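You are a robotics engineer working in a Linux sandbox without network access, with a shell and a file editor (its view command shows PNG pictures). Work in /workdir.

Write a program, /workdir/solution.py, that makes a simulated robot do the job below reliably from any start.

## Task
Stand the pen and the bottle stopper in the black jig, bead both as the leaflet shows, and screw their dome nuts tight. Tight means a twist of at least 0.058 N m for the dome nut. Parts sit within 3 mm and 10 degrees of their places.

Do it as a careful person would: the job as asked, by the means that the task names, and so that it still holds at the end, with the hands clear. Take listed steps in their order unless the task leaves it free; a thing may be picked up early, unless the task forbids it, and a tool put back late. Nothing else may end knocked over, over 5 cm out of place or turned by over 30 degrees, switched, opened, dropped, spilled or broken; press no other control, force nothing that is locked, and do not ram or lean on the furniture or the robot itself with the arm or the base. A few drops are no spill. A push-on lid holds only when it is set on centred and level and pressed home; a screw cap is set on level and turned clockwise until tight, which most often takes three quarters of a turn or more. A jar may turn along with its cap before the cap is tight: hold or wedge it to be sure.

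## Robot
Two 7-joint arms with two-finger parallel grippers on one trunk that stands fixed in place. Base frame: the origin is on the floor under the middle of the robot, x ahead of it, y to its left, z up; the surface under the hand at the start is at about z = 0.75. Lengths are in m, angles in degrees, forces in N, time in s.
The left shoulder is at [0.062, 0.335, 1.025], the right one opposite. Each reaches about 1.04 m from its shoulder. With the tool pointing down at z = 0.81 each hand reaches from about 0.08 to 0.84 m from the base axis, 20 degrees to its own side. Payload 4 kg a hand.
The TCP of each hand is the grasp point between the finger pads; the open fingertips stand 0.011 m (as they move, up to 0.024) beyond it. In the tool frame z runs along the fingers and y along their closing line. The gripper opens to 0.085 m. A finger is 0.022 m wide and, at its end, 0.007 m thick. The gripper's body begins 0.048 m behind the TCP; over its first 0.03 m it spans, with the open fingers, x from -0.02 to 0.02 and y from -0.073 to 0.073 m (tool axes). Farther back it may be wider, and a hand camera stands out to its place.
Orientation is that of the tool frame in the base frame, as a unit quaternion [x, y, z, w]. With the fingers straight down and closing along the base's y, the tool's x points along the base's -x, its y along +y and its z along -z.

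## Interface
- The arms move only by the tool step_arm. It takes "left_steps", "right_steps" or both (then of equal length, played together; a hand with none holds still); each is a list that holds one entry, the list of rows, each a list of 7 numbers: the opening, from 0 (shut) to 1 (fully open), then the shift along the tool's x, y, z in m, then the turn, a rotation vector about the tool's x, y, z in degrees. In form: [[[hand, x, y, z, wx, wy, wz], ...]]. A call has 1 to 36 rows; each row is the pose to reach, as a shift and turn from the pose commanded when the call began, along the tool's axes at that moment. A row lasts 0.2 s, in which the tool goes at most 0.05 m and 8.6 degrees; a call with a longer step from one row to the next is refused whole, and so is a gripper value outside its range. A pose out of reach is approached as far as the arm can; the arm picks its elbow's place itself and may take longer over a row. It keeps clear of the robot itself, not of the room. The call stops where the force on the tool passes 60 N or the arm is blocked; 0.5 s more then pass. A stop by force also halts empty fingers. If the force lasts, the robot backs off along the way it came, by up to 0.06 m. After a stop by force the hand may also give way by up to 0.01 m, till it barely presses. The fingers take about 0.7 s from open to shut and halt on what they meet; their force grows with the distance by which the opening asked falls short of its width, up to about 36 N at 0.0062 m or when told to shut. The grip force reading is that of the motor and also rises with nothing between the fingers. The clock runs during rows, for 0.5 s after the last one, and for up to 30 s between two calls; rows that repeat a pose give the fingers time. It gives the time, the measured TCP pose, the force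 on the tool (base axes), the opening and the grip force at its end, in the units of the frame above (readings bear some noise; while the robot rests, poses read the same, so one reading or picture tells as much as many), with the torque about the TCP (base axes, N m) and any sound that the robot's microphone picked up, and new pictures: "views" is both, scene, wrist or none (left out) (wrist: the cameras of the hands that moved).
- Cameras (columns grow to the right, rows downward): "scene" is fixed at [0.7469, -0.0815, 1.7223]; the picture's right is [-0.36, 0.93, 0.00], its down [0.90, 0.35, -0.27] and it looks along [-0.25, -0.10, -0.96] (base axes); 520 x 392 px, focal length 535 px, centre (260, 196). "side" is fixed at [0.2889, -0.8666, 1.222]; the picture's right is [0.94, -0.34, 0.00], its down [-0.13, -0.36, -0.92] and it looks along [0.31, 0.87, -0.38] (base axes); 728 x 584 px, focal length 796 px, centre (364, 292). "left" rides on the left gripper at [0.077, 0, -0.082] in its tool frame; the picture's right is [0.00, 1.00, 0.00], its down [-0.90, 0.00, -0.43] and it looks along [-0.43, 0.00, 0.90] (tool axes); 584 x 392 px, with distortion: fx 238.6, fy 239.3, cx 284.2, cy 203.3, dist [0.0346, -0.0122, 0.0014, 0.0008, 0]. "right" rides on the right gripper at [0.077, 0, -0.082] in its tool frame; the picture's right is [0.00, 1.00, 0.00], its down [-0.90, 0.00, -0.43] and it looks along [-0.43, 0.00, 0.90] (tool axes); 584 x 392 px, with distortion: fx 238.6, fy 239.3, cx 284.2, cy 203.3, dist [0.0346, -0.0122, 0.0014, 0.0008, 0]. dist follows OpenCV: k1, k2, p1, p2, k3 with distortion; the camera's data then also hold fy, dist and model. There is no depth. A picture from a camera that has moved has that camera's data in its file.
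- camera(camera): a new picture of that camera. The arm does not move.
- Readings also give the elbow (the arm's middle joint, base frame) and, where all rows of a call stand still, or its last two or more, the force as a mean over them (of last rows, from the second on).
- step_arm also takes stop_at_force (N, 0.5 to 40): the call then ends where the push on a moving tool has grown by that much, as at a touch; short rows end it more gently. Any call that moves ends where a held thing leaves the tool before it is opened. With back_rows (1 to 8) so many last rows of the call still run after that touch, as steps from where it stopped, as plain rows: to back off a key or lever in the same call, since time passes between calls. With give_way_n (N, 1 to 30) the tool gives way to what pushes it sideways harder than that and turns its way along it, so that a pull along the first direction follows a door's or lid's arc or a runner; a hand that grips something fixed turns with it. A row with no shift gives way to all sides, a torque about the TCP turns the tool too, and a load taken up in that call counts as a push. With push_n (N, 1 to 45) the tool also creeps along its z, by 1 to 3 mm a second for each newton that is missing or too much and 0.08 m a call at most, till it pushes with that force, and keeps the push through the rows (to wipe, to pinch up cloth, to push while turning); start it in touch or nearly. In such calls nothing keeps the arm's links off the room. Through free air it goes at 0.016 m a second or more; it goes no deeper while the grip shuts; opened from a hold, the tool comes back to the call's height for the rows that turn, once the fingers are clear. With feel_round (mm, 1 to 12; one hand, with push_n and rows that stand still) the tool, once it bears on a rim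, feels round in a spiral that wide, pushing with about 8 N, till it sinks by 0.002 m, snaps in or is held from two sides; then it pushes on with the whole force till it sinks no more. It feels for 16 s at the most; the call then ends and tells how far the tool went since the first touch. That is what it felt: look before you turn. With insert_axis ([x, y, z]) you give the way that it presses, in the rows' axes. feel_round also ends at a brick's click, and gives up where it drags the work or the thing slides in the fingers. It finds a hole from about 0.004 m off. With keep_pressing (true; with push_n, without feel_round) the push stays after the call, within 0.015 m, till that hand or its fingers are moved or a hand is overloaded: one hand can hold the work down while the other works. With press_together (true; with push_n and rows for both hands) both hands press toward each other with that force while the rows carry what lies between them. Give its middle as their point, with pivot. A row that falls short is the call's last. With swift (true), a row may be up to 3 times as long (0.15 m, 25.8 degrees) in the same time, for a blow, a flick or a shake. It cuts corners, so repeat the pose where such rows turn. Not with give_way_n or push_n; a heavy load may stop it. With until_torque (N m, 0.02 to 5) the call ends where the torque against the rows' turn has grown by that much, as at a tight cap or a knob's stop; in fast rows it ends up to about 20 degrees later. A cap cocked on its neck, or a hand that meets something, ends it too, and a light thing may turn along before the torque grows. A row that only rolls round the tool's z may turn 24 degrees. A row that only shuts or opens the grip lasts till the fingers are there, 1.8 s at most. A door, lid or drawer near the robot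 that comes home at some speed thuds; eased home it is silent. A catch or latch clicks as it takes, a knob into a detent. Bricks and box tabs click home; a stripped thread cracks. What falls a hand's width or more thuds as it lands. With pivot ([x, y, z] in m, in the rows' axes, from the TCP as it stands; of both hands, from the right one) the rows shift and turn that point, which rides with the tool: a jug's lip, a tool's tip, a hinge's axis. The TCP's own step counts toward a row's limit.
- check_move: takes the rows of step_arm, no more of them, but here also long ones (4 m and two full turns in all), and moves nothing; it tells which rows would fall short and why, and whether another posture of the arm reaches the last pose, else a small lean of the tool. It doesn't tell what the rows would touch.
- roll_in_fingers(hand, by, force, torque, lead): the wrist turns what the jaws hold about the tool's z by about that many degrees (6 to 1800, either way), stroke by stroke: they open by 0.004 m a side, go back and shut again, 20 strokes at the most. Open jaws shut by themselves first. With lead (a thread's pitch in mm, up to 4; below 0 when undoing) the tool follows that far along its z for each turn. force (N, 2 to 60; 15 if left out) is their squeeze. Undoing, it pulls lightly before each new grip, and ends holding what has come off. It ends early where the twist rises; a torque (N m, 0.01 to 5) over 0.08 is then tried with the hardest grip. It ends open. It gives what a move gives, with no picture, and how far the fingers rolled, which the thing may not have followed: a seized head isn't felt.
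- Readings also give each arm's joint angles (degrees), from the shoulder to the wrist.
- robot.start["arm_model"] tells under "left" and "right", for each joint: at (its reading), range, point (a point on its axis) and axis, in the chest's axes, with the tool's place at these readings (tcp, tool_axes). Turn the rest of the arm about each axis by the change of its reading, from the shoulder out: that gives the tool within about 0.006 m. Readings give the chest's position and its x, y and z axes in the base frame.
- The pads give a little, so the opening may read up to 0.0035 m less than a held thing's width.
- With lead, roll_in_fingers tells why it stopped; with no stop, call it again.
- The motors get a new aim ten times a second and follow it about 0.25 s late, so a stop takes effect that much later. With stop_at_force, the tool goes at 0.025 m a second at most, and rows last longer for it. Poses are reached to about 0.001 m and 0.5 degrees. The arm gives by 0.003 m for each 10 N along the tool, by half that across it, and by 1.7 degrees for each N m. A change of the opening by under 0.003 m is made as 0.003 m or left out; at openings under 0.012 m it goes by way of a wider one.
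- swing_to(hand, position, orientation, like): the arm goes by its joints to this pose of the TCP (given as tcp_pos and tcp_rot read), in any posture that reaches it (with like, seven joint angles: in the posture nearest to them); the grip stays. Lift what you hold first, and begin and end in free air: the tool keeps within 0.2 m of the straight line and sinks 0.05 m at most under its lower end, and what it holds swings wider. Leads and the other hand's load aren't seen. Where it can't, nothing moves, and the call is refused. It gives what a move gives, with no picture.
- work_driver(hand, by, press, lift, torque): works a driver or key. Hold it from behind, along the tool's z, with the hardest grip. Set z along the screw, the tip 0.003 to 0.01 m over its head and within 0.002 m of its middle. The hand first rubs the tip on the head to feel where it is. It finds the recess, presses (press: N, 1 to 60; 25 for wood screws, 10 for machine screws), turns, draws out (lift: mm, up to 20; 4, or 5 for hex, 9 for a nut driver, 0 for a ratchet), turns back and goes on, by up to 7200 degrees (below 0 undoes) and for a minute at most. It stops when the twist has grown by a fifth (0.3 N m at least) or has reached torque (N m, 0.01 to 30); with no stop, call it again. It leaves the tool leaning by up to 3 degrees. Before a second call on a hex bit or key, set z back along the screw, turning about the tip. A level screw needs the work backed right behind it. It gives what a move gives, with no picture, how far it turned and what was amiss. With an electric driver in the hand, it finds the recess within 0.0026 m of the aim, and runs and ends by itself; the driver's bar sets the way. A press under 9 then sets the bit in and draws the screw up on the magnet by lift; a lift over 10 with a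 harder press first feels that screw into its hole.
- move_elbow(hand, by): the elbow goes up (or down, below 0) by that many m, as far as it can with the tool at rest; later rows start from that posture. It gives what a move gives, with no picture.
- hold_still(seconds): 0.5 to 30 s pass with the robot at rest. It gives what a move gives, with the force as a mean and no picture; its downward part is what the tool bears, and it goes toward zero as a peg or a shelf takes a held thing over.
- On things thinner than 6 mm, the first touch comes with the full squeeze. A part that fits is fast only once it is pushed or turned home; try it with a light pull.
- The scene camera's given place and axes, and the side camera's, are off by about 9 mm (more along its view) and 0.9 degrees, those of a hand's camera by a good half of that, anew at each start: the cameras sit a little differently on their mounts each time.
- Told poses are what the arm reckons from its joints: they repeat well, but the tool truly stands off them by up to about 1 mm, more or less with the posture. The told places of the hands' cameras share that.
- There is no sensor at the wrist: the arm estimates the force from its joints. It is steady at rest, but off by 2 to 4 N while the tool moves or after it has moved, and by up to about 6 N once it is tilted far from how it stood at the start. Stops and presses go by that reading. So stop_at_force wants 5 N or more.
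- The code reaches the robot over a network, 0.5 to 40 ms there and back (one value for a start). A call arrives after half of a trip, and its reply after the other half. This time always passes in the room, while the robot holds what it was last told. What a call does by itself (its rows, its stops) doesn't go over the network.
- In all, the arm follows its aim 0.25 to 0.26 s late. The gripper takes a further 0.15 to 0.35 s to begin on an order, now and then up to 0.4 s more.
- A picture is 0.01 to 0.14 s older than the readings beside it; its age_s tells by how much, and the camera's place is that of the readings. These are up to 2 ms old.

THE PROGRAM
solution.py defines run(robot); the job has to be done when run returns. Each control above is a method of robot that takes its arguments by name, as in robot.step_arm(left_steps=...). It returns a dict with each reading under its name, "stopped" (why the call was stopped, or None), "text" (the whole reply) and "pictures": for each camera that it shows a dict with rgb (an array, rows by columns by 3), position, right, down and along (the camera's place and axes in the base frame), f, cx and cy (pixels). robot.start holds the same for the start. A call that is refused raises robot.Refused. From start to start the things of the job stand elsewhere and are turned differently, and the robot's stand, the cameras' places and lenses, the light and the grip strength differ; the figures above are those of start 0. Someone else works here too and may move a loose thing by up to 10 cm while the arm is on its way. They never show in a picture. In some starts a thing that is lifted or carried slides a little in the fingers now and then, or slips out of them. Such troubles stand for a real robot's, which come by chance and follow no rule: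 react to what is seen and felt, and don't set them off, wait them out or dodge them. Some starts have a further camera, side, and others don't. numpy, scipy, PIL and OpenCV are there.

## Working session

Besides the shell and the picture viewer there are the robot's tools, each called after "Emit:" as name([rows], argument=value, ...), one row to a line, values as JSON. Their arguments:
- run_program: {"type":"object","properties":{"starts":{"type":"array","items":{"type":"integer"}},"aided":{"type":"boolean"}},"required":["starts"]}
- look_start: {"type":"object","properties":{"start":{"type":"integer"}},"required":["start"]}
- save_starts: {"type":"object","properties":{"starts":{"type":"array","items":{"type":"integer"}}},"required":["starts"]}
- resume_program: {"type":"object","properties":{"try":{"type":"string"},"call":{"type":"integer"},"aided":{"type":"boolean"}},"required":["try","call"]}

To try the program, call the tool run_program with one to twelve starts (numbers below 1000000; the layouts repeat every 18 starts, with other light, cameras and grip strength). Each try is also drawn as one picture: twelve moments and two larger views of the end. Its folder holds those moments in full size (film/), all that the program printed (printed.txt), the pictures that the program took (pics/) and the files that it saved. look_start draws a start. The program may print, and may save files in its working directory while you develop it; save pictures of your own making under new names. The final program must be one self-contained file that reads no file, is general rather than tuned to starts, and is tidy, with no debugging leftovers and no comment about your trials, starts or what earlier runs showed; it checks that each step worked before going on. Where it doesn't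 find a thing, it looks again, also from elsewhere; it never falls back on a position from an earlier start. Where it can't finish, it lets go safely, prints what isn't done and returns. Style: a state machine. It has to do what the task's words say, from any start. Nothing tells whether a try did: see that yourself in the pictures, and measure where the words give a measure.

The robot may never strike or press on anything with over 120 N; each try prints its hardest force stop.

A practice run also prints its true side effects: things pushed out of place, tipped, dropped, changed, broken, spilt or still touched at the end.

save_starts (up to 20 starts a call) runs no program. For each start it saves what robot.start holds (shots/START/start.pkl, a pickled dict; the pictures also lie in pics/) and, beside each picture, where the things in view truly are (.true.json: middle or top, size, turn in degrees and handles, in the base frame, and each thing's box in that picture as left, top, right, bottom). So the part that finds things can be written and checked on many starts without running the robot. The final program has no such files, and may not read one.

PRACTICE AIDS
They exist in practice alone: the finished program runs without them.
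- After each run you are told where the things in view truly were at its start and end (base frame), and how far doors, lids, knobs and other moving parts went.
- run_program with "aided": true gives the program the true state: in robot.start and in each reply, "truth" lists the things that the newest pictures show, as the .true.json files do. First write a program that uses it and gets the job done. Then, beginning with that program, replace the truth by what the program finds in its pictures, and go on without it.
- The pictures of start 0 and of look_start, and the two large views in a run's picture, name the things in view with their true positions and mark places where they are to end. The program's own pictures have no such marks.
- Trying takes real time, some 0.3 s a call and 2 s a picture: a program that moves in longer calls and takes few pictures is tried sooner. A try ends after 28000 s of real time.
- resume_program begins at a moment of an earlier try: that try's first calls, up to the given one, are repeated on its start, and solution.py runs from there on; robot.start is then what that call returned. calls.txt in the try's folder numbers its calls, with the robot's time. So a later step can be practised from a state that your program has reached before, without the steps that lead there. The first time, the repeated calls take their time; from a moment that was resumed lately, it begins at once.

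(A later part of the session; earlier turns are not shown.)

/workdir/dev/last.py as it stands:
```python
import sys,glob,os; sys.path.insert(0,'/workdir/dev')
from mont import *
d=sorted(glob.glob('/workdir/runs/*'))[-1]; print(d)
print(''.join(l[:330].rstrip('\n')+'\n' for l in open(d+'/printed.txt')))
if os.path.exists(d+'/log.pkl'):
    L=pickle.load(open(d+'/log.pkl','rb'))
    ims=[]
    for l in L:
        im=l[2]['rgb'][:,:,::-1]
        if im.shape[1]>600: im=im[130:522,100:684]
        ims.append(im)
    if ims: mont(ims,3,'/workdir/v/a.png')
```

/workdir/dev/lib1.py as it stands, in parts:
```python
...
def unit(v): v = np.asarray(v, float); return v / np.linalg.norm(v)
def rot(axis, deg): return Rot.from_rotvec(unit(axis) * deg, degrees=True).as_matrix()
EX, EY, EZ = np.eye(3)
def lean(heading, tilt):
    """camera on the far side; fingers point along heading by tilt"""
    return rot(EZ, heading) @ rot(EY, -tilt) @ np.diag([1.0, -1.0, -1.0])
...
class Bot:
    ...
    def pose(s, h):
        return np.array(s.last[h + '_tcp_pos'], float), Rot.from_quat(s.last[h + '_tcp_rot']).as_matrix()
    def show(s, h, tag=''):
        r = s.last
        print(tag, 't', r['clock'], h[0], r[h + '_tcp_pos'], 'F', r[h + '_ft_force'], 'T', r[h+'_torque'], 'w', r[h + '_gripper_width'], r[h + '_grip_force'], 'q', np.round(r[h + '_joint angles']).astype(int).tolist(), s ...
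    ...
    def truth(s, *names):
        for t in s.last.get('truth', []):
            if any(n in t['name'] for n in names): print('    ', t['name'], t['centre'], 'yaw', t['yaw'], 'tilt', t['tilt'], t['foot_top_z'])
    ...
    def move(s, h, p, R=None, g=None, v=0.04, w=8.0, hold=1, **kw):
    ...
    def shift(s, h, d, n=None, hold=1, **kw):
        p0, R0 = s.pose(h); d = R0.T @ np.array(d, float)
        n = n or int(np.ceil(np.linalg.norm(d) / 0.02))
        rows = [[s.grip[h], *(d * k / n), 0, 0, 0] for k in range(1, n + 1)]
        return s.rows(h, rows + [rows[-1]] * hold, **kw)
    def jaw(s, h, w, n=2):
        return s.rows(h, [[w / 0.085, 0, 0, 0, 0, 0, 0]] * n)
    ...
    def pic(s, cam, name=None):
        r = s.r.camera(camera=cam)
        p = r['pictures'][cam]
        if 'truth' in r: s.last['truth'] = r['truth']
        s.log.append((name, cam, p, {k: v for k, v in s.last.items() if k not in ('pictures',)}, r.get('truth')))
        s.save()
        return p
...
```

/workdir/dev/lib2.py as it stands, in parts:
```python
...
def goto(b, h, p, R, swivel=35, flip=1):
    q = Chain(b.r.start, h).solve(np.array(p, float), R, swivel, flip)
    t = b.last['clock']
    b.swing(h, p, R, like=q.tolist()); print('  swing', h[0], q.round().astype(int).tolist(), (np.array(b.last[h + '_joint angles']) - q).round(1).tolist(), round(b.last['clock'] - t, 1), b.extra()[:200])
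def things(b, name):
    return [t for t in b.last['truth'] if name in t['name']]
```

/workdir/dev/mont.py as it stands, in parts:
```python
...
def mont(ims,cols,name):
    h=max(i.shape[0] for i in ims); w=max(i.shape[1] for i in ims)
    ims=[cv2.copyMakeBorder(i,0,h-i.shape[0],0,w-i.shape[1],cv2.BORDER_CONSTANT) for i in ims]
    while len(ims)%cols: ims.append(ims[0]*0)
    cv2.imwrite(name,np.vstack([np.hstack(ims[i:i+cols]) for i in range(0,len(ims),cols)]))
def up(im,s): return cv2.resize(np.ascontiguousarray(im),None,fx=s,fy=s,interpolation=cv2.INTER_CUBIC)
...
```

```bash
cd /workdir; cat > dev/e3.py <<'E'
def stand(b):
    h='right'
    b.move('left', [0.35, 0.35, 1.10])
    goto(b, h, [0.5,-0.25,1.0], lean(15,0))
    for name,g,d,sock,fromtip,depth,op in (('pen',[0.676,-0.036,0.794],0.010,[0.595,-0.028,0.83],0.051,0.033,0.03),('stopper',[0.512,-0.066,0.794],0.009,[0.595,-0.1125,0.834],0.054,0.037,0.045)):
        R0 = lean(90,45)
        goto(b,h,[0.55,-0.1,1.02],R0,45); b.jaw(h,op)
        G = np.array([-0.011+d*0.707,0,0.0235-d*0.707])
        p = np.array(g) - R0@G
        b.move(h,p+[0,0,0.18],R0); b.move(h,p+[0,0,0.02],R0)
        b.move(h,p,R0,v=0.005,hold=2); b.show(h,'at')
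        b.jaw(h,0); b.show(h,'grip')
        b.shift(h,[0,0,0.02]); b.shift(h,[0,0,0.19]); b.pic(h); b.truth(name)
        b.move(h,[0.5,-0.1,1.05])
        R1 = rot(EZ,90+(20 if name=='pen' else 10)) @ rot(EX,-90) @ R0
        p1 = np.array(sock)+[0,0,fromtip]-R1@G
        goto(b,h,[0.53,-0.14,1.05],R1,30); b.truth(name)
        b.move(h,p1+[0,0,0.08],R1)
        b.move(h,p1+[0,0,0.004],R1); b.show(h,'over sock'); b.truth(name)
        b.shift(h,[0,0,-(depth+0.004)],n=15,stop_at_force=10); b.show(h,'in'); b.truth(name)
        b.jaw(h,op,n=4); b.truth(name); b.pic(h)
        b.shift(h,-R1[:,2]*0.07); b.shift(h,[0,0,0.14]); b.truth(name)
def thread(b,h,xy,hh,dia,rod,top,seat,off=(0,0),tilt=20):
    S=np.array([0.06,0.335*(1 if h=='left' else -1)])
    hd=lambda p: np.degrees(np.arctan2(p[1]-S[1],p[0]-S[0]))
    R=lean(hd(xy),tilt)
    low=R@np.array([-0.011,0,0.0235]); fw=unit([R[0,0],R[1,0],0])
    G=R.T@(low+fw*0.005-EZ*0.001)   # bead's foot in the tool frame
    p=np.array([*xy,0.776])-R@G
    b.move(h,[p[0],p[1],1.0],R,g=dia+0.014)
    b.move(h,p+[0,0,0.02],R); b.move(h,p,R,v=0.005,hold=2)
    b.jaw(h,dia-0.003,n=3); b.show(h,'grip')
    b.move(h,[p[0],p[1],1.0],R)
    t=things(b,rod)[0]; R=lean(hd(t['centre']),tilt)
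    p=np.array([t['centre'][0]+off[0],t['centre'][1]+off[1],top])-R@G
    b.move(h,p+[0,0,0.03],R); b.move(h,p+R@[0.02,0,0]*[1,1,0]+[0,0,0.01],R); b.pic(h)
    b.move(h,p+[0,0,0.003],R,hold=2); b.show(h,'over'); 
    b.shift(h,[0,0,-0.012],n=8,stop_at_force=6); b.show(h,'on')
    if not b.last['stopped']:
        b.shift(h,[0,0,seat-top+0.011],n=12,stop_at_force=6); b.show(h,'down')
    b.jaw(h,dia+0.012,n=3); b.pic(h)
    b.move(h,[p[0],p[1],1.0],R)
    for t in b.last['truth']:
        if t['centre'][2]>0.8: print('    ',t['name'],t['centre'],t['tilt'],t['foot_top_z'])
def run(robot):
    b = Bot(robot)
    stand(b)
    goto(b,'right',[0.55,-0.2,1.03],lean(15,20)); b.pic('right')
    thread(b,'right',[0.57,-0.205],0.015,0.019,'pen',0.946,0.871)
    thread(b,'right',[0.522,-0.205],0.008,0.014,'stopper',0.921,0.847)
E
cat dev/lib1.py dev/lib2.py dev/e3.py > solution.py
```

```text
(no output)
```

Emit:
run_program(starts=[0], aided=true)

```text
start 0: the program crashed; ended at 65 s after 31 calls; force stops 0; side effects: bd stopper is still touched; picture: runs/007_start0/film.png
truly, at the start (base frame, m): pen blank middle [0.676, -0.065, 0.794], turned 0.0 degrees; round pink bead middle [0.57, -0.205, 0.783], turned -90.0 degrees; gold spacer middle [0.666, 0.065, 0.78], turned -90.0 degrees; faceted white bead middle [0.595, 0.12, 0.783], turned -90.0 degrees; gold spacer middle [0.547, -0.26, 0.78], turned -90.0 degrees; round purple bead middle [0.643, 0.12, 0.783], turned -90.0 degrees; silver spacer middle [0.522, -0.205, 0.78], turned -90.0 degrees; bottle stopper middle [0.512, -0.078, 0.794], turned -177.0 degrees; silver spacer middle [0.57, 0.065, 0.78], turned -90.0 degrees; round teal bead middle [0.522, 0.065, 0.783], turned -90.0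 degrees; gold spacer middle [0.595, -0.26, 0.78], turned -90.0 degrees; faceted blue bead middle [0.618, 0.065, 0.783], turned -90.0 degrees; gold spacer middle [0.643, -0.26, 0.78], turned -90.0 degrees; round yellow bead middle [0.618, -0.205, 0.783], turned -90.0 degrees; dome nut middle [0.547, 0.12, 0.784], turned -90.0 degrees; dome nut middle [0.666, -0.205, 0.784], turned -90.0 degrees
truly, at the end (base frame, m): pen blank middle [0.594, -0.028, 0.866], turned 30.0 degrees; round pink bead middle [0.57, -0.205, 0.783], turned -90.0 degrees; gold spacer middle [0.666, 0.065, 0.78], turned -90.0 degrees; faceted white bead middle [0.595, 0.12, 0.783], turned -90.0 degrees; gold spacer middle [0.547, -0.26, 0.78], turned -90.0 degrees; round purple bead middle [0.643, 0.12, 0.783], turned -90.0 degrees; silver spacer middle [0.522, -0.205, 0.78], turned -90.0 degrees; bottle stopper middle [0.5, -0.103, 1.033], turned -178.0 degrees; silver spacer middle [0.57, 0.065, 0.78], turned -90.0 degrees; round teal bead middle [0.522, 0.065, 0.783], turned -90.0 degrees; gold spacer middle [0.595, -0.26, 0.78], turned -90.0 degrees; faceted blue bead middle [0.618, 0.065, 0.783], turned -90.0 degrees; gold spacer middle [0.643, -0.26, 0.78], turned -90.0 degrees; round yellow bead middle [0.618, -0.205, 0.783], turned -90.0 degrees; dome nut middle [0.547, 0.12, 0.784], turned -90.0 degrees; dome nut middle [0.666, -0.205, 0.784], turned -90.0 degrees
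[-0.21, -0.14, 0.05] w 0.0109 36.1 q [-15, 73, -52, 65, 7, 47, 82] 
     pen blank [0.676, -0.065, 1.004] yaw 1.0 tilt 90 [0.998, 1.011]
  swing r [-43, 24, -87, 119, 76, 34, 109] [0.0, -1.0, 1.0, -0.2, -1.4, -1.0, 1.0] 5.4 
     pen blank [0.544, -0.136, 1.07] yaw 26.0 tilt 1 [0.99, 1.15]
over sock t 38.6 r [0.582, -0.0333, 0.8945] F [-0.6, 3.3, 3.2] T [-0.2, 0.15, -0.38] w 0.0109 35.8 q [-3, 48, -59, 115, 116, 49, 71] 
     pen blank [0.596, -0.029, 0.915] yaw 26.0 tilt 0 [0.835, 0.994]
in t 42.3 r [0.5814, -0.0325, 0.8571] F [-3.0, 3.3, 3.6] T [-0.26, 0.2, -0.21] w 0.0109 35.8 q [-1, 53, -56, 117, 123, 52, 66] 
     pen blank [0.596, -0.028, 0.877] yaw 26.0 tilt 0 [0.797, 0.957]
     pen blank [0.594, -0.028, 0.866] yaw 30.0 tilt 1 [0.786, 0.946]
     pen blank [0.594, -0.028, 0.866] yaw 30.0 tilt 1 [0.786, 0.946]
  swing r [-33, 47, -65, 86, -2, 54, 74] [0.1, 0.1, 0.2, -0.1, -0.3, 0.2, 0.3] 4.9 
at t 58.5 r [0.5122, -0.0755, 0.8103] F [-1.4, 2.6, 1.9] T [-0.48, -0.17, 0.07] w 0.0448 0.0 q [-28, 64, -55, 104, 6, 24, 82] 
grip t 59.8 r [0.5122, -0.0755, 0.8103] F [-1.3, 2.7, 1.9] T [-0.47, -0.19, 0.06] w 0.0243 35.8 q [-28, 64, -55, 104, 6, 24, 82] 
     bottle stopper [0.512, -0.078, 1.005] yaw -180.0 tilt 90 [0.992, 1.017]
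Traceback (most recent call last):
  File "solution.py", line 152, in run
    stand(b)
    ~~~~~^^^
  File "solution.py", line 122, in stand
    goto(b,h,[0.53,-0.14,1.05],R1,30); b.truth(name)
    ~~~~^^^^^^^^^^^^^^^^^^^^^^^^^^^^^
  File "solution.py", line 103, in goto
    b.swing(h, p, R, like=q.tolist()); print('  swing', h[0], q.round().astype(int).tolist(), (np.array(b.last[h + '_joint angles']) - q).round(1).tolist(), round(b.last['clock'] - t, 1), b.extra()[:200])
    ~~~~~~~^^^^^^^^^^^^^^^^^^^^^^^^^^
  File "solution.py", line 52, in swing
    s.last = s.r.swing_to(hand=h, position=list(map(float, p)), orientation=Rot.from_matrix(R).as_quat().tolist(), **kw)
             ~~~~~~~~~~~~^^^^^^^^^^^^^^^^^^^^^^^^^^^^^^^^^^^^^^^^^^^^^^^^^^^^^^^^^^^^^^^^^^^^^^^^^^^^^^^^^^^^^^^^^^^^^^^
Refused: it found no way there; nothing moved
```

```bash
cd /workdir; python3 dev/last.py | cut -c1-220
```

```text
/workdir/runs/007_start0
  swing r [-27, 34, -63, 87, 31, 77, -23] [1.3, -1.4, 3.2, -0.1, -2.3, -0.9, 1.9] 7.4 
  swing r [-33, 47, -65, 86, -2, 54, 74] [-0.0, -0.1, 0.1, 0.1, -0.1, -0.1, 0.3] 5.5 
at t 23.5 r [0.6764, -0.0449, 0.808] F [-0.6, 1.2, 2.2] T [-0.21, -0.13, 0.05] w 0.0296 0.1 q [-15, 73, -52, 65, 7, 47, 82] 
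grip t 25.0 r [0.6764, -0.0449, 0.808] F [-0.5, 1.3, 2.2] T [-0.21, -0.14, 0.05] w 0.0109 36.1 q [-15, 73, -52, 65, 7, 47, 82] 
     pen blank [0.676, -0.065, 1.004] yaw 1.0 tilt 90 [0.998, 1.011]
  swing r [-43, 24, -87, 119, 76, 34, 109] [0.0, -1.0, 1.0, -0.2, -1.4, -1.0, 1.0] 5.4 
     pen blank [0.544, -0.136, 1.07] yaw 26.0 tilt 1 [0.99, 1.15]
over sock t 38.6 r [0.582, -0.0333, 0.8945] F [-0.6, 3.3, 3.2] T [-0.2, 0.15, -0.38] w 0.0109 35.8 q [-3, 48, -59, 115, 116, 49, 71] 
     pen blank [0.596, -0.029, 0.915] yaw 26.0 tilt 0 [0.835, 0.994]
in t 42.3 r [0.5814, -0.0325, 0.8571] F [-3.0, 3.3, 3.6] T [-0.26, 0.2, -0.21] w 0.0109 35.8 q [-1, 53, -56, 117, 123, 52, 66] 
     pen blank [0.596, -0.028, 0.877] yaw 26.0 tilt 0 [0.797, 0.957]
     pen blank [0.594, -0.028, 0.866] yaw 30.0 tilt 1 [0.786, 0.946]
     pen blank [0.594, -0.028, 0.866] yaw 30.0 tilt 1 [0.786, 0.946]
  swing r [-33, 47, -65, 86, -2, 54, 74] [0.1, 0.1, 0.2, -0.1, -0.3, 0.2, 0.3] 4.9 
at t 58.5 r [0.5122, -0.0755, 0.8103] F [-1.4, 2.6, 1.9] T [-0.48, -0.17, 0.07] w 0.0448 0.0 q [-28, 64, -55, 104, 6, 24, 82] 
grip t 59.8 r [0.5122, -0.0755, 0.8103] F [-1.3, 2.7, 1.9] T [-0.47, -0.19, 0.06] w 0.0243 35.8 q [-28, 64, -55, 104, 6, 24, 82] 
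     bottle stopper [0.512, -0.078, 1.005] yaw -180.0 tilt 90 [0.992, 1.017]
Traceback (most recent call last):
  File "solution.py", line 152, in run
    stand(b)
    ~~~~~^^^
  File "solution.py", line 122, in stand
    goto(b,h,[0.53,-0.14,1.05],R1,30); b.truth(name)
    ~~~~^^^^^^^^^^^^^^^^^^^^^^^^^^^^^
  File "solution.py", line 103, in goto
    b.swing(h, p, R, like=q.tolist()); print('  swing', h[0], q.round().astype(int).tolist(), (np.array(b.last[h + '_joint angles']) - q).round(1).tolist(), round(b.last['clock'] - t, 1), b.extra()[:200])
    ~~~~~~~^^^^^^^^^^^^^^^^^^^^^^^^^^
  File "solution.py", line 52, in swing
    s.last = s.r.swing_to(hand=h, position=list(map(float, p)), orientation=Rot.from_matrix(R).as_quat().tolist(), **kw)
             ~~~~~~~~~~~~^^^^^^^^^^^^^^^^^^^^^^^^^^^^^^^^^^^^^^^^^^^^^^^^^^^^^^^^^^^^^^^^^^^^^^^^^^^^^^^^^^^^^^^^^^^^^^^
Refused: it found no way there; nothing moved
```

View /workdir/v/a.png

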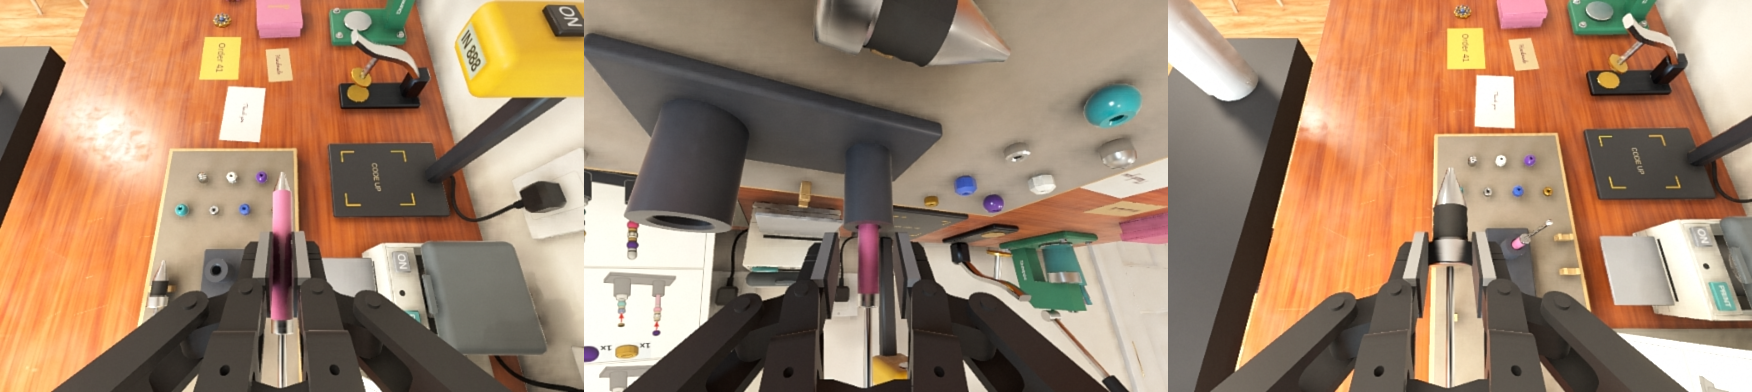

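```bash
cd /workdir; python3 - <<'E'
s=open('dev/e3.py').read()
s=s.replace("        b.move(h,[0.5,-0.1,1.05])\n","").replace("(20 if name=='pen' else 10)","40").replace("goto(b,h,[0.53,-0.14,1.05],R1,30)","b.move(h,[0.58,-0.12,1.03],R1)").replace("b.shift(h,[0,0,0.19]); b.pic(h);","b.shift(h,[0,0,0.19]);").replace("b.shift(h,[0,0,0.14]); b.truth(name)","b.shift(h,[0,0,0.16]); b.move(h,[0.55,-0.1,1.03],R0); b.truth(name)")
open('dev/e3.py','w').write(s)
E
cat dev/lib1.py dev/lib2.py dev/e3.py > solution.py
```

```text
(no output)
```

Emit:
run_program(starts=[0], aided=true)

```text
start 0: the program ran to its end; ended at 140 s after 66 calls; force stops 0; side effects: none; picture: runs/008_start0/film.png
truly, at the start (base frame, m): pen blank middle [0.676, -0.065, 0.794], turned 0.0 degrees; round pink bead middle [0.57, -0.205, 0.783], turned -90.0 degrees; gold spacer middle [0.666, 0.065, 0.78], turned -90.0 degrees; faceted white bead middle [0.595, 0.12, 0.783], turned -90.0 degrees; gold spacer middle [0.547, -0.26, 0.78], turned -90.0 degrees; round purple bead middle [0.643, 0.12, 0.783], turned -90.0 degrees; silver spacer middle [0.522, -0.205, 0.78], turned -90.0 degrees; bottle stopper middle [0.512, -0.078, 0.794], turned -177.0 degrees; silver spacer middle [0.57, 0.065, 0.78], turned -90.0 degrees; round teal bead middle [0.522, 0.065, 0.783], turned -90.0 degrees; gold spacer middle [0.595, -0.26, 0.78], turned -90.0 degrees; faceted blue bead middle [0.618, 0.065, 0.783], turned -90.0 degrees; gold spacer middle [0.643, -0.26, 0.78], turned -90.0 degrees; round yellow bead middle [0.618, -0.205, 0.783], turned -90.0 degrees; dome nut middle [0.547, 0.12, 0.784], turned -90.0 degrees; dome nut middle [0.666, -0.205, 0.784], turned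 -90.0 degrees
truly, at the end (base frame, m): pen blank middle [0.595, -0.028, 0.866], turned 55.0 degrees; round pink bead middle [0.595, -0.028, 0.878], turned -79.0 degrees; gold spacer middle [0.666, 0.065, 0.78], turned -90.0 degrees; faceted white bead middle [0.595, 0.12, 0.783], turned -90.0 degrees; gold spacer middle [0.547, -0.26, 0.78], turned -90.0 degrees; round purple bead middle [0.643, 0.12, 0.783], turned -90.0 degrees; silver spacer middle [0.758, -0.116, 0.754], turned 121.0 degrees; bottle stopper middle [0.595, -0.112, 0.856], turned 40.0 degrees; silver spacer middle [0.57, 0.065, 0.78], turned -90.0 degrees; round teal bead middle [0.522, 0.065, 0.783], turned -90.0 degrees; gold spacer middle [0.595, -0.26, 0.78], turned -90.0 degrees; faceted blue bead middle [0.618, 0.065, 0.783], turned -90.0 degrees; gold spacer middle [0.643, -0.26, 0.78], turned -90.0 degrees; round yellow bead middle [0.618, -0.205, 0.783], turned -90.0 degrees; dome nut middle [0.547, 0.12, 0.784], turned -90.0 degrees; dome nut middle [0.666, -0.205, 0.784], turned -90.0 degrees
1] 
     bottle stopper [0.512, -0.078, 1.004] yaw 179.0 tilt 90 [0.991, 1.017]
     bottle stopper [0.592, -0.11, 1.033] yaw 38.0 tilt 1 [0.966, 1.099]
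over sock t 78.2 r [0.5839, -0.1223, 0.9005] F [0.4, 1.6, 2.2] T [-0.4, 0.06, -0.18] w 0.0243 36.0 q [2, 30, -11, 120, 58, -18, 148] 
     bottle stopper [0.597, -0.112, 0.905] yaw 39.0 tilt 0 [0.838, 0.971]
in t 81.6 r [0.5831, -0.122, 0.8712] F [0.3, 1.8, 4.4] T [-0.28, 0.24, -0.1] w 0.0243 36.1 q [7, 34, -4, 122, 50, -25, 156] stopped in row 14 (right hand): the force on the tool changed by as much as was asked; the commanded pose now lies on the row's line, as far along as the tool got
     bottle stopper [0.597, -0.112, 0.875] yaw 39.0 tilt 1 [0.809, 0.942]
     bottle stopper [0.597, -0.112, 0.875] yaw 39.0 tilt 1 [0.809, 0.942]
     bottle stopper [0.597, -0.112, 0.875] yaw 39.0 tilt 1 [0.809, 0.942]
  swing r [-31, 31, -71, 94, 41, 60, -34] [1.1, -1.7, 3.0, 0.1, -2.4, -1.4, 2.0] 7.4 
grip t 105.2 r [0.5676, -0.2055, 0.8031] F [0.7, 1.4, 2.4] T [0.09, 0.21, 0.04] w 0.0184 16.9 q [-12, 44, -39, 111, 70, 27, -61] 
over t 111.2 r [0.5924, -0.0292, 0.9759] F [1.3, 1.7, 0.6] T [-0.37, 0.23, 0.01] w 0.0184 21.1 q [-2, 43, -59, 80, 48, 59, -33] 
on t 113.5 r [0.592, -0.0298, 0.9637] F [0.4, 0.8, 0.8] T [-0.18, 0.24, 0.05] w 0.0184 20.7 q [-2, 44, -58, 82, 49, 58, -34] 
down t 116.8 r [0.592, -0.0291, 0.8997] F [-0.5, 1.6, 1.9] T [-0.13, 0.0, 0.08] w 0.0184 20.3 q [0, 48, -54, 87, 54, 50, -40] 
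     pen blank [0.595, -0.028, 0.866] 0 [0.786, 0.945]
     round pink bead [0.594, -0.028, 0.878] 0 [0.871, 0.886]
     bottle stopper [0.597, -0.112, 0.875] 1 [0.809, 0.942]
grip t 126.5 r [0.5187, -0.2055, 0.8037] F [-0.5, 0.1, 1.8] T [-0.09, -0.2, 0.06] w 0.0128 18.3 q [-10, 39, -36, 120, 76, 22, -70] 
over t 132.0 r [0.5943, -0.1128, 0.9512] F [2.0, 0.8, 2.2] T [-0.04, 0.19, 0.03] w 0.0128 17.8 q [-12, 41, -58, 90, 49, 53, -37] 
on t 134.3 r [0.5946, -0.1129, 0.9391] F [1.4, -0.2, 2.0] T [-0.11, 0.33, 0.06] w 0.0128 17.7 q [-11, 41, -57, 91, 50, 51, -38] 
down t 137.5 r [0.597, -0.1124, 0.8835] F [1.2, 3.4, 1.4] T [-0.3, 0.04, -0.04] w 0.0128 17.9 q [-9, 45, -52, 96, 56, 44, -44] stopped in row 13 (right hand): the force on the tool changed by as much as was asked; the commanded pose now lies on the row's line, as far along as the tool got
     pen blank [0.595, -0.028, 0.866] 0 [0.786, 0.945]
     round pink bead [0.595, -0.028, 0.878] 0 [0.871, 0.886]
     bottle stopper [0.595, -0.112, 0.856] 0 [0.79, 0.922]
```

```bash
cd /workdir; python3 dev/last.py | cut -c1-200 | head -34
```

```text
/workdir/runs/008_start0
  swing r [-27, 34, -63, 87, 31, 77, -23] [1.6, -1.6, 3.6, 0.1, -2.3, -1.1, 1.8] 7.4 
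  swing r [-33, 47, -65, 86, -2, 54, 74] [-0.2, 0.4, -0.8, 0.1, 0.9, -0.2, -0.8] 5.5 
at t 23.3 r [0.6758, -0.0453, 0.8083] F [-0.4, 1.7, 1.6] T [-0.23, -0.09, -0.01] w 0.0296 0.1 q [-15, 74, -53, 64, 8, 48, 82] 
grip t 24.8 r [0.6759, -0.0453, 0.8085] F [-0.5, 1.7, 1.8] T [-0.23, -0.11, -0.03] w 0.0109 36.1 q [-15, 74, -53, 64, 8, 48, 82] 
     pen blank [0.676, -0.065, 1.003] yaw 8.0 tilt 91 [0.995, 1.011]
     pen blank [0.593, -0.109, 1.05] yaw 48.0 tilt 2 [0.97, 1.13]
over sock t 36.2 r [0.5836, -0.0376, 0.8945] F [-0.4, 1.8, 1.6] T [-0.24, -0.18, -0.01] w 0.0109 36.2 q [29, 32, 8, 117, 51, -20, 141] 
     pen blank [0.597, -0.027, 0.915] yaw 48.0 tilt 1 [0.835, 0.995]
in t 39.9 r [0.5828, -0.0375, 0.8581] F [-3.0, 0.0, 4.1] T [-0.39, 0.39, -0.03] w 0.0109 35.7 q [32, 37, 13, 118, 44, -27, 146] 
     pen blank [0.596, -0.027, 0.878] yaw 48.0 tilt 1 [0.798, 0.958]
     pen blank [0.595, -0.028, 0.866] yaw 55.0 tilt 0 [0.786, 0.945]
     pen blank [0.595, -0.028, 0.866] yaw 55.0 tilt 0 [0.786, 0.945]
  swing r [-33, 47, -65, 86, -2, 54, 74] [-0.2, 0.4, -0.7, -0.0, 0.9, 0.0, -0.8] 9.1 
at t 65.4 r [0.5114, -0.0744, 0.8101] F [0.5, 0.8, 2.9] T [-0.33, -0.12, 0.17] w 0.0448 0.1 q [-28, 64, -56, 104, 7, 24, 81] 
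grip t 66.7 r [0.5115, -0.0744, 0.8102] F [0.5, 0.8, 2.9] T [-0.32, -0.13, 0.17] w 0.0243 35.6 q [-28, 64, -56, 104, 7, 24, 81] 
     bottle stopper [0.512, -0.078, 1.004] yaw 179.0 tilt 90 [0.991, 1.017]
     bottle stopper [0.592, -0.11, 1.033] yaw 38.0 tilt 1 [0.966, 1.099]
over sock t 78.2 r [0.5839, -0.1223, 0.9005] F [0.4, 1.6, 2.2] T [-0.4, 0.06, -0.18] w 0.0243 36.0 q [2, 30, -11, 120, 58, -18, 148] 
     bottle stopper [0.597, -0.112, 0.905] yaw 39.0 tilt 0 [0.838, 0.971]
in t 81.6 r [0.5831, -0.122, 0.8712] F [0.3, 1.8, 4.4] T [-0.28, 0.24, -0.1] w 0.0243 36.1 q [7, 34, -4, 122, 50, -25, 156] stopped in row 14 (right hand): the force on the tool changed by as much as 
     bottle stopper [0.597, -0.112, 0.875] yaw 39.0 tilt 1 [0.809, 0.942]
     bottle stopper [0.597, -0.112, 0.875] yaw 39.0 tilt 1 [0.809, 0.942]
     bottle stopper [0.597, -0.112, 0.875] yaw 39.0 tilt 1 [0.809, 0.942]
  swing r [-31, 31, -71, 94, 41, 60, -34] [1.1, -1.7, 3.0, 0.1, -2.4, -1.4, 2.0] 7.4 
grip t 105.2 r [0.5676, -0.2055, 0.8031] F [0.7, 1.4, 2.4] T [0.09, 0.21, 0.04] w 0.0184 16.9 q [-12, 44, -39, 111, 70, 27, -61] 
over t 111.2 r [0.5924, -0.0292, 0.9759] F [1.3, 1.7, 0.6] T [-0.37, 0.23, 0.01] w 0.0184 21.1 q [-2, 43, -59, 80, 48, 59, -33] 
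on t 113.5 r [0.592, -0.0298, 0.9637] F [0.4, 0.8, 0.8] T [-0.18, 0.24, 0.05] w 0.0184 20.7 q [-2, 44, -58, 82, 49, 58, -34] 
down t 116.8 r [0.592, -0.0291, 0.8997] F [-0.5, 1.6, 1.9] T [-0.13, 0.0, 0.08] w 0.0184 20.3 q [0, 48, -54, 87, 54, 50, -40] 
     pen blank [0.595, -0.028, 0.866] 0 [0.786, 0.945]
     round pink bead [0.594, -0.028, 0.878] 0 [0.871, 0.886]
     bottle stopper [0.597, -0.112, 0.875] 1 [0.809, 0.942]
grip t 126.5 r [0.5187, -0.2055, 0.8037] F [-0.5, 0.1, 1.8] T [-0.09, -0.2, 0.06] w 0.0128 18.3 q [-10, 39, -36, 120, 76, 22, -70] 
over t 132.0 r [0.5943, -0.1128, 0.9512] F [2.0, 0.8, 2.2] T [-0.04, 0.19, 0.03] w 0.0128 17.8 q [-12, 41, -58, 90, 49, 53, -37] 
```

View /workdir/v/a.png

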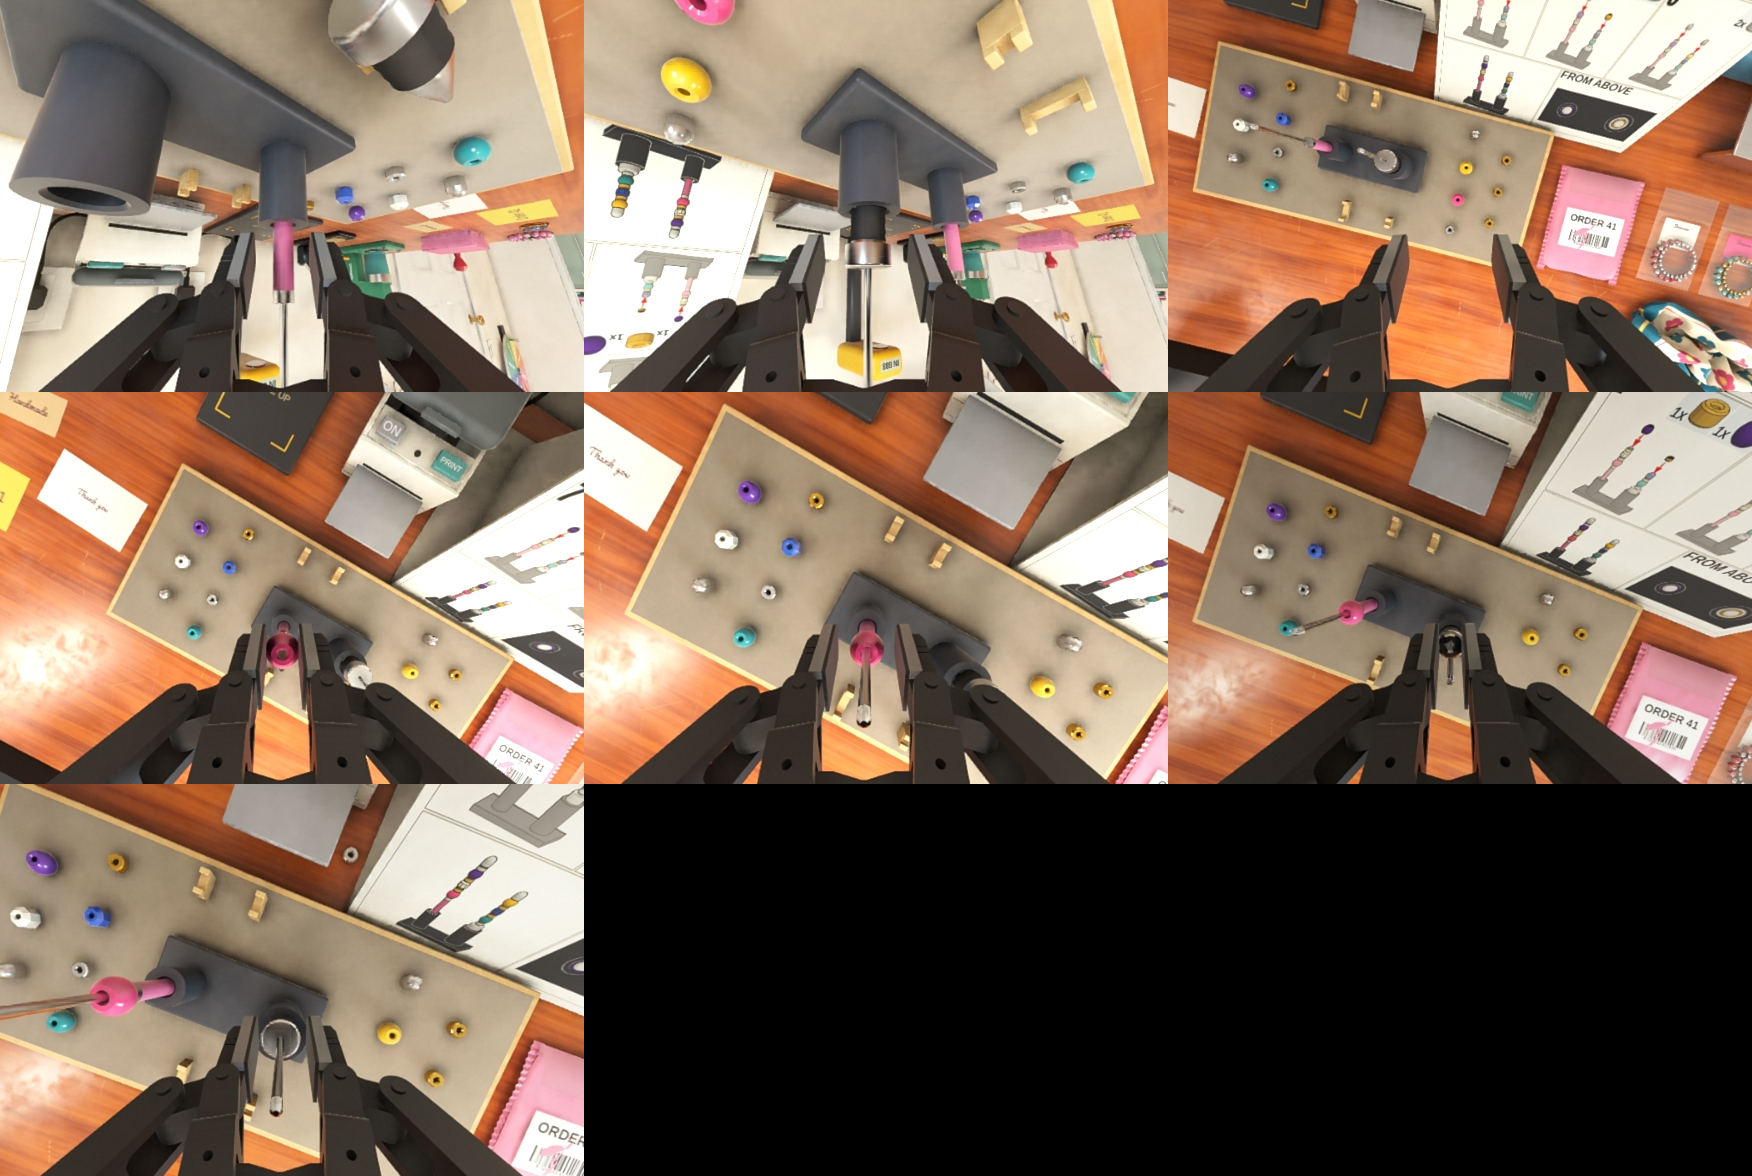

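```bash
cd /workdir; python3 - <<'E'
import sys; sys.path.insert(0,'dev')
from mont import *; from cam import *
L=pickle.load(open('runs/008_start0/log.pkl','rb'))
g=lambda im:(255*(im/255.)**0.6).astype(np.uint8)
mont([up(g(L[k][2]['rgb'][205:345,235:335,::-1]),4.5) for k in (3,4,5,6)],4,'v/a.png')
E
```

```text
(no output)
```

View /workdir/v/a.png

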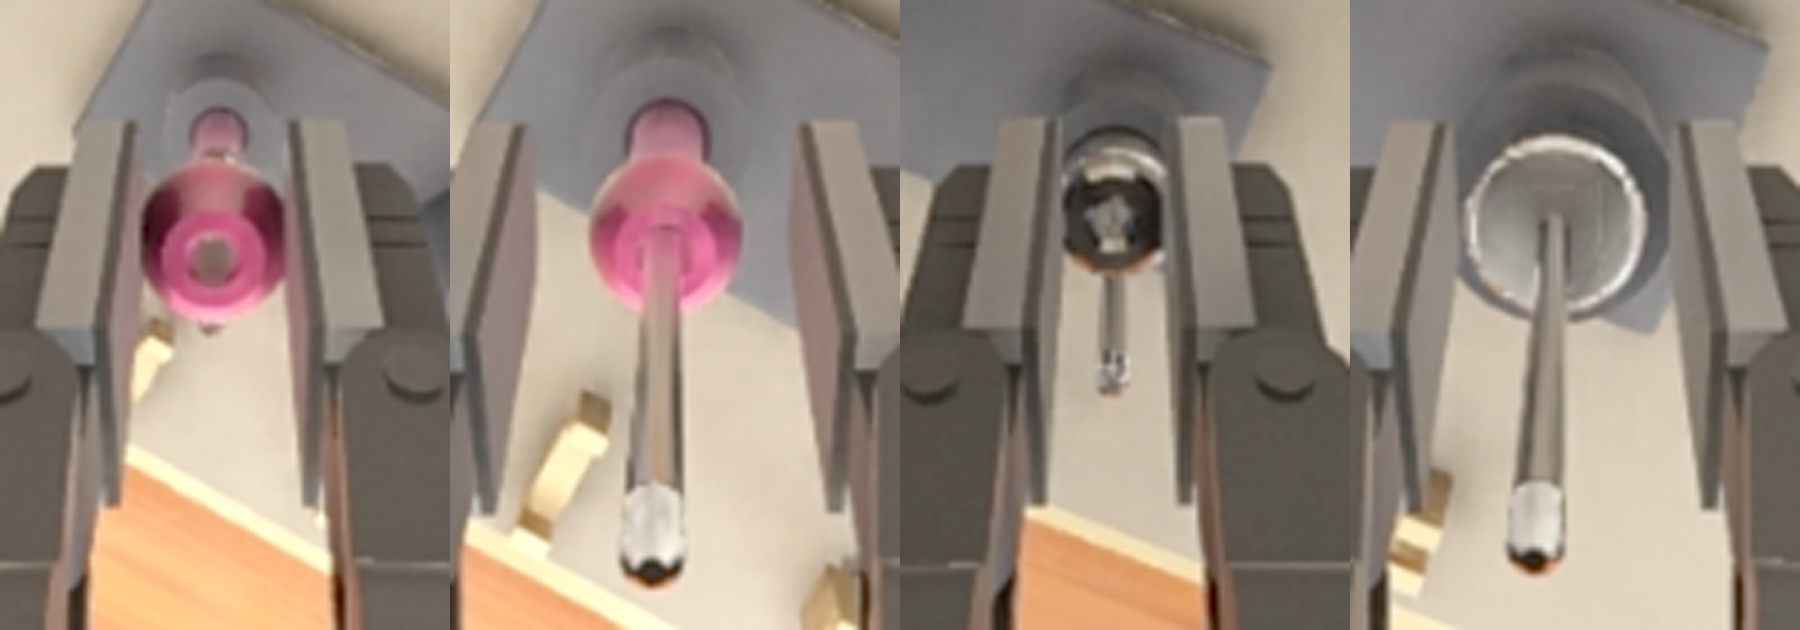

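```bash
cd /workdir; python3 - <<'E'
s=open('dev/e3.py').read()
s=s[:s.index('def thread')]
s=s.replace("b.show(h,'over sock'); b.truth(name)","c=things(b,name)[0]['centre']; b.shift(h,[0.595-c[0]+1e-5,sock[1]-c[1],0],n=1)").replace("b.truth(name); b.pic(h)","b.truth(name)").replace("b.show(h,'at')","").replace("b.show(h,'grip')","").replace("b.shift(h,[0,0,0.19]); b.truth(name)","b.shift(h,[0,0,0.19])")
s+='''
def thread(b,h,xy,hh,dia,rod,top,seat,off=(0,0),tilt=20):
    S=np.array([0.06,0.335*(1 if h=='left' else -1)])
    hd=lambda p: np.degrees(np.arctan2(p[1]-S[1],p[0]-S[0]))
    R=lean(hd(xy),tilt)
    low=R@np.array([-0.011,0,0.0235]); fw=unit([R[0,0],R[1,0],0])
    G=R.T@(low+fw*0.005-EZ*0.001)   # bead's foot in the tool frame
    p=np.array([*xy,0.776])-R@G
    b.move(h,[p[0],p[1],1.0],R,g=dia+0.014)
    b.move(h,p+[0,0,0.02],R); b.move(h,p,R,v=0.005,hold=2)
    b.jaw(h,dia-0.003,n=3); w=b.last[h+'_gripper_width']
    b.move(h,[p[0],p[1],1.0],R)
    t=things(b,rod)[0]; R=lean(hd(t['centre']),tilt)
    p=np.array([t['centre'][0],t['centre'][1],top])-R@G
    b.move(h,p+[0,0,0.03],R); b.move(h,p+[0,0,0.003],R,hold=2)
    me=lambda: min(b.last['truth'],key=lambda t:np.linalg.norm(np.array(t['centre'])-b.pose(h)[0]-R@G-[0,0,hh/2]))
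    print(me()['name'],me()['centre'],me()['tilt'],'rod',t['centre'],t['tilt'],'off',off,'w',w,b.last[h+'_gripper_width'],b.last[h+'_grip_force'])
    for o in (off,(0,0)):
        b.move(h,p+[o[0],o[1],0.003],R,hold=2)
        b.shift(h,[0,0,-min(0.012,top-seat+0.001)],n=8,stop_at_force=6); print('   on',((b.pose(h)[0]-p)*1000).round(1),bool(b.last['stopped']),b.last[h+'_ft_force'],me()['centre'],me()['tilt'])
        if not b.last['stopped']: break
        b.shift(h,[0,0,0.006]); b.pic(h)
    if not b.last['stopped'] and top-seat>0.013:
        b.move(h,p+[0,0,seat-top+0.002],R,v=0.006,stop_at_force=8)
    b.jaw(h,dia+0.012,n=3); print('   end',me()['name'],me()['centre'],me()['foot_top_z'],b.last['stopped'])
    b.move(h,[p[0],p[1],1.0],R)
def run(robot):
    b = Bot(robot)
    stand(b)
    b.pic('scene')
    seat={'pen':0.871,'stopper':0.847}; top={'pen':0.946,'stopper':0.922}; cur=None
    for xy,hh,dia,rod,off in [([0.522,-0.205],.008,.014,'stopper',(0,0)),([0.57,-0.205],.015,.019,'pen',(.002,0)),([0.547,-0.26],.008,.014,'pen',(.0015,0)),([0.522,0.065],.015,.019,'stopper',(0,.002)),
        ([0.595,0.12],.014,.017,'pen',(-.003,0)),([0.666,0.065],.008,.014,'stopper',(0,-.0025)),([0.618,0.065],.014,.017,'stopper',(-.002,0)),([0.595,-0.26],.008,.014,'pen',(-.003,0)),([0.643,-0.26],.008,.014,'stopper',(.003,0)),
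        ([0.643,0.12],.015,.019,'pen',(0,.003)),([0.57,0.065],.008,.014,'pen',(0,0)),([0.618,-0.205],.015,.019,'stopper',(.003,0))]:
        h='left' if xy[1]>0 else 'right'; s=1 if h=='left' else -1
        if h!=cur:
            if cur: b.move(cur,[0.45,-s*0.35,1.05],lean(0,20))
            goto(b,h,[0.47,s*0.3,1.05],lean(0,20)); cur=h
        thread(b,h,xy,hh,dia,rod,top[rod],seat[rod],off); seat[rod]+=hh
    b.move(cur,[0.45,s*0.35,1.05],lean(0,20)); b.pic('side')
'''
open('dev/e4.py','w').write(s)
E
cat dev/lib1.py dev/lib2.py dev/e4.py > solution.py
```

```text
(no output)
```

Emit:
run_program(starts=[0], aided=true)

```text
start 0: the program ran to its end; ended at 384 s after 216 calls; force stops 0; side effects: bd stopper bead1 on the floor; picture: runs/009_start0/film.png
truly, at the start (base frame, m): pen blank middle [0.676, -0.065, 0.794], turned 0.0 degrees; round pink bead middle [0.57, -0.205, 0.783], turned -90.0 degrees; gold spacer middle [0.666, 0.065, 0.78], turned -90.0 degrees; faceted white bead middle [0.595, 0.12, 0.783], turned -90.0 degrees; gold spacer middle [0.547, -0.26, 0.78], turned -90.0 degrees; round purple bead middle [0.643, 0.12, 0.783], turned -90.0 degrees; silver spacer middle [0.522, -0.205, 0.78], turned -90.0 degrees; bottle stopper middle [0.512, -0.078, 0.794], turned -177.0 degrees; silver spacer middle [0.57, 0.065, 0.78], turned -90.0 degrees; round teal bead middle [0.522, 0.065, 0.783], turned -90.0 degrees; gold spacer middle [0.595, -0.26, 0.78], turned -90.0 degrees; faceted blue bead middle [0.618, 0.065, 0.783], turned -90.0 degrees; gold spacer middle [0.643, -0.26, 0.78], turned -90.0 degrees; round yellow bead middle [0.618, -0.205, 0.783], turned -90.0 degrees; dome nut middle [0.547, 0.12,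 0.784], turned -90.0 degrees; dome nut middle [0.666, -0.205, 0.784], turned -90.0 degrees
truly, at the end (base frame, m): pen blank middle [0.595, -0.027, 0.866], turned 50.0 degrees; round pink bead middle [0.595, -0.027, 0.878], turned -79.0 degrees; gold spacer middle [0.401, -0.073, 0.754], turned 38.0 degrees; faceted white bead middle [0.594, -0.026, 0.901], turned -100.0 degrees; gold spacer middle [0.594, -0.026, 0.89], turned -77.0 degrees; round purple bead middle [0.595, -0.026, 0.915], turned -96.0 degrees; silver spacer middle [0.596, -0.113, 0.852], turned -91.0 degrees; bottle stopper middle [0.595, -0.112, 0.857], turned 40.0 degrees; silver spacer middle [0.594, -0.026, 0.927], turned -90.0 degrees; gold spacer middle [0.339, 0.009, 0.756], turned 6.0 degrees; faceted blue bead middle [0.38, 0.111, 0.758], turned -132.0 degrees; gold spacer middle [0.596, -0.113, 0.86], turned -94.0 degrees; round yellow bead middle [0.596, -0.113, 0.872], turned -90.0 degrees; dome nut middle [0.547, 0.12, 0.784], turned -90.0 degrees; dome nut middle [0.666, -0.205, 0.784], turned -90.0 degrees; order slip middle [0.545, 0.42, 0.75], turned -90.0 degrees
0.5] [0.595, -0.111, 0.93] 4
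   end bottle stopper [0.597, -0.112, 0.857] [0.79, 0.924] None
faceted white bead [0.594, -0.027, 0.956] 0 rod [0.595, -0.028, 0.866] 0 off (-0.003, 0) w 0.0157 0.0157 17.4
   on [-3.1 -0.6 -8.5] False [-1.2, -0.9, 0.1] [0.592, -0.028, 0.944] 0
   end faceted white bead [0.595, -0.027, 0.901] [0.894, 0.908] None
gold spacer [0.596, -0.11, 0.929] 0 rod [0.597, -0.112, 0.857] 3 off (0, -0.0025) w 0.0128 0.0128 17.5
   on [-0.3 -3.5  1. ] True [1.0, -0.9, -1.2] [0.596, -0.114, 0.927] 4
   on [-0.5 -0.2  0.5] True [0.4, -0.7, -1.3] [0.596, -0.111, 0.927] 6
   end bottle stopper [0.597, -0.113, 0.857] [0.79, 0.924] None
faceted blue bead [0.597, -0.112, 0.933] 1 rod [0.597, -0.113, 0.857] 4 off (-0.002, 0) w 0.016 0.016 17.3
   on [-1.7 -0.1  0.2] True [1.1, 0.3, -0.8] [0.595, -0.112, 0.93] 1
   on [-0.1 -0.5  0.4] True [0.1, -1.1, -0.4] [0.597, -0.112, 0.93] 1
   end bottle stopper [0.597, -0.113, 0.857] [0.79, 0.924] None
  swing r [-64, 25, -95, 107, 40, 62, -42] [-0.3, -2.3, 2.0, 0.1, -2.5, -1.7, 2.5] 1.4 
gold spacer [0.595, -0.029, 0.953] 0 rod [0.595, -0.028, 0.866] 1 off (-0.003, 0) w 0.0136 0.0131 19.4
   on [-3.5  0.7 -0.2] True [1.9, 1.2, 2.1] [0.591, -0.028, 0.949] 1
   on [ 0.5  0.2 -0.2] True [1.4, 0.7, 3.0] [0.595, -0.028, 0.949] 1
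   end faceted white bead [0.594, -0.026, 0.901] [0.894, 0.908] None
gold spacer [0.597, -0.113, 0.928] 1 rod [0.597, -0.113, 0.857] 3 off (0.003, 0) w 0.0141 0.0128 19.5
   on [ 3.6  0.2 -9. ] False [0.5, 0.2, 1.6] [0.6, -0.113, 0.916] 1
   end gold spacer [0.597, -0.113, 0.861] [0.856, 0.865] None
  swing l [-64, 25, -95, 107, 40, 62, -42] [-0.4, -1.8, 1.4, 0.2, -1.7, -1.5, 1.7] 1.5 
round purple bead [0.595, -0.025, 0.957] 1 rod [0.595, -0.027, 0.866] 1 off (0, 0.003) w 0.0176 0.0176 17.1
   on [-0.5  2.7 -9.2] False [1.2, -3.5, -1.0] [0.594, -0.023, 0.945] 0
   end round purple bead [0.595, -0.026, 0.915] [0.908, 0.923] None
silver spacer [0.594, -0.027, 0.953] 1 rod [0.595, -0.027, 0.866] 1 off (0, 0) w 0.0131 0.0131 17.2
   on [ 0.4  0.5 -8.9] False [-0.3, -0.5, -1.4] [0.595, -0.026, 0.941] 1
   end silver spacer [0.594, -0.026, 0.927] [0.923, 0.931] None
  swing r [-64, 25, -95, 107, 40, 62, -42] [-0.1, -1.7, 1.7, -0.1, -2.1, -1.2, 2.1] 1.5 
round yellow bead [0.596, -0.114, 0.932] 1 rod [0.596, -0.113, 0.857] 2 off (0.003, 0) w 0.0184 0.0184 17.1
   on [ 2.9 -0.1 -9.5] False [-0.3, 0.5, 3.6] [0.599, -0.114, 0.92] 1
   end round yellow bead [0.596, -0.113, 0.872] [0.864, 0.88] None
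```

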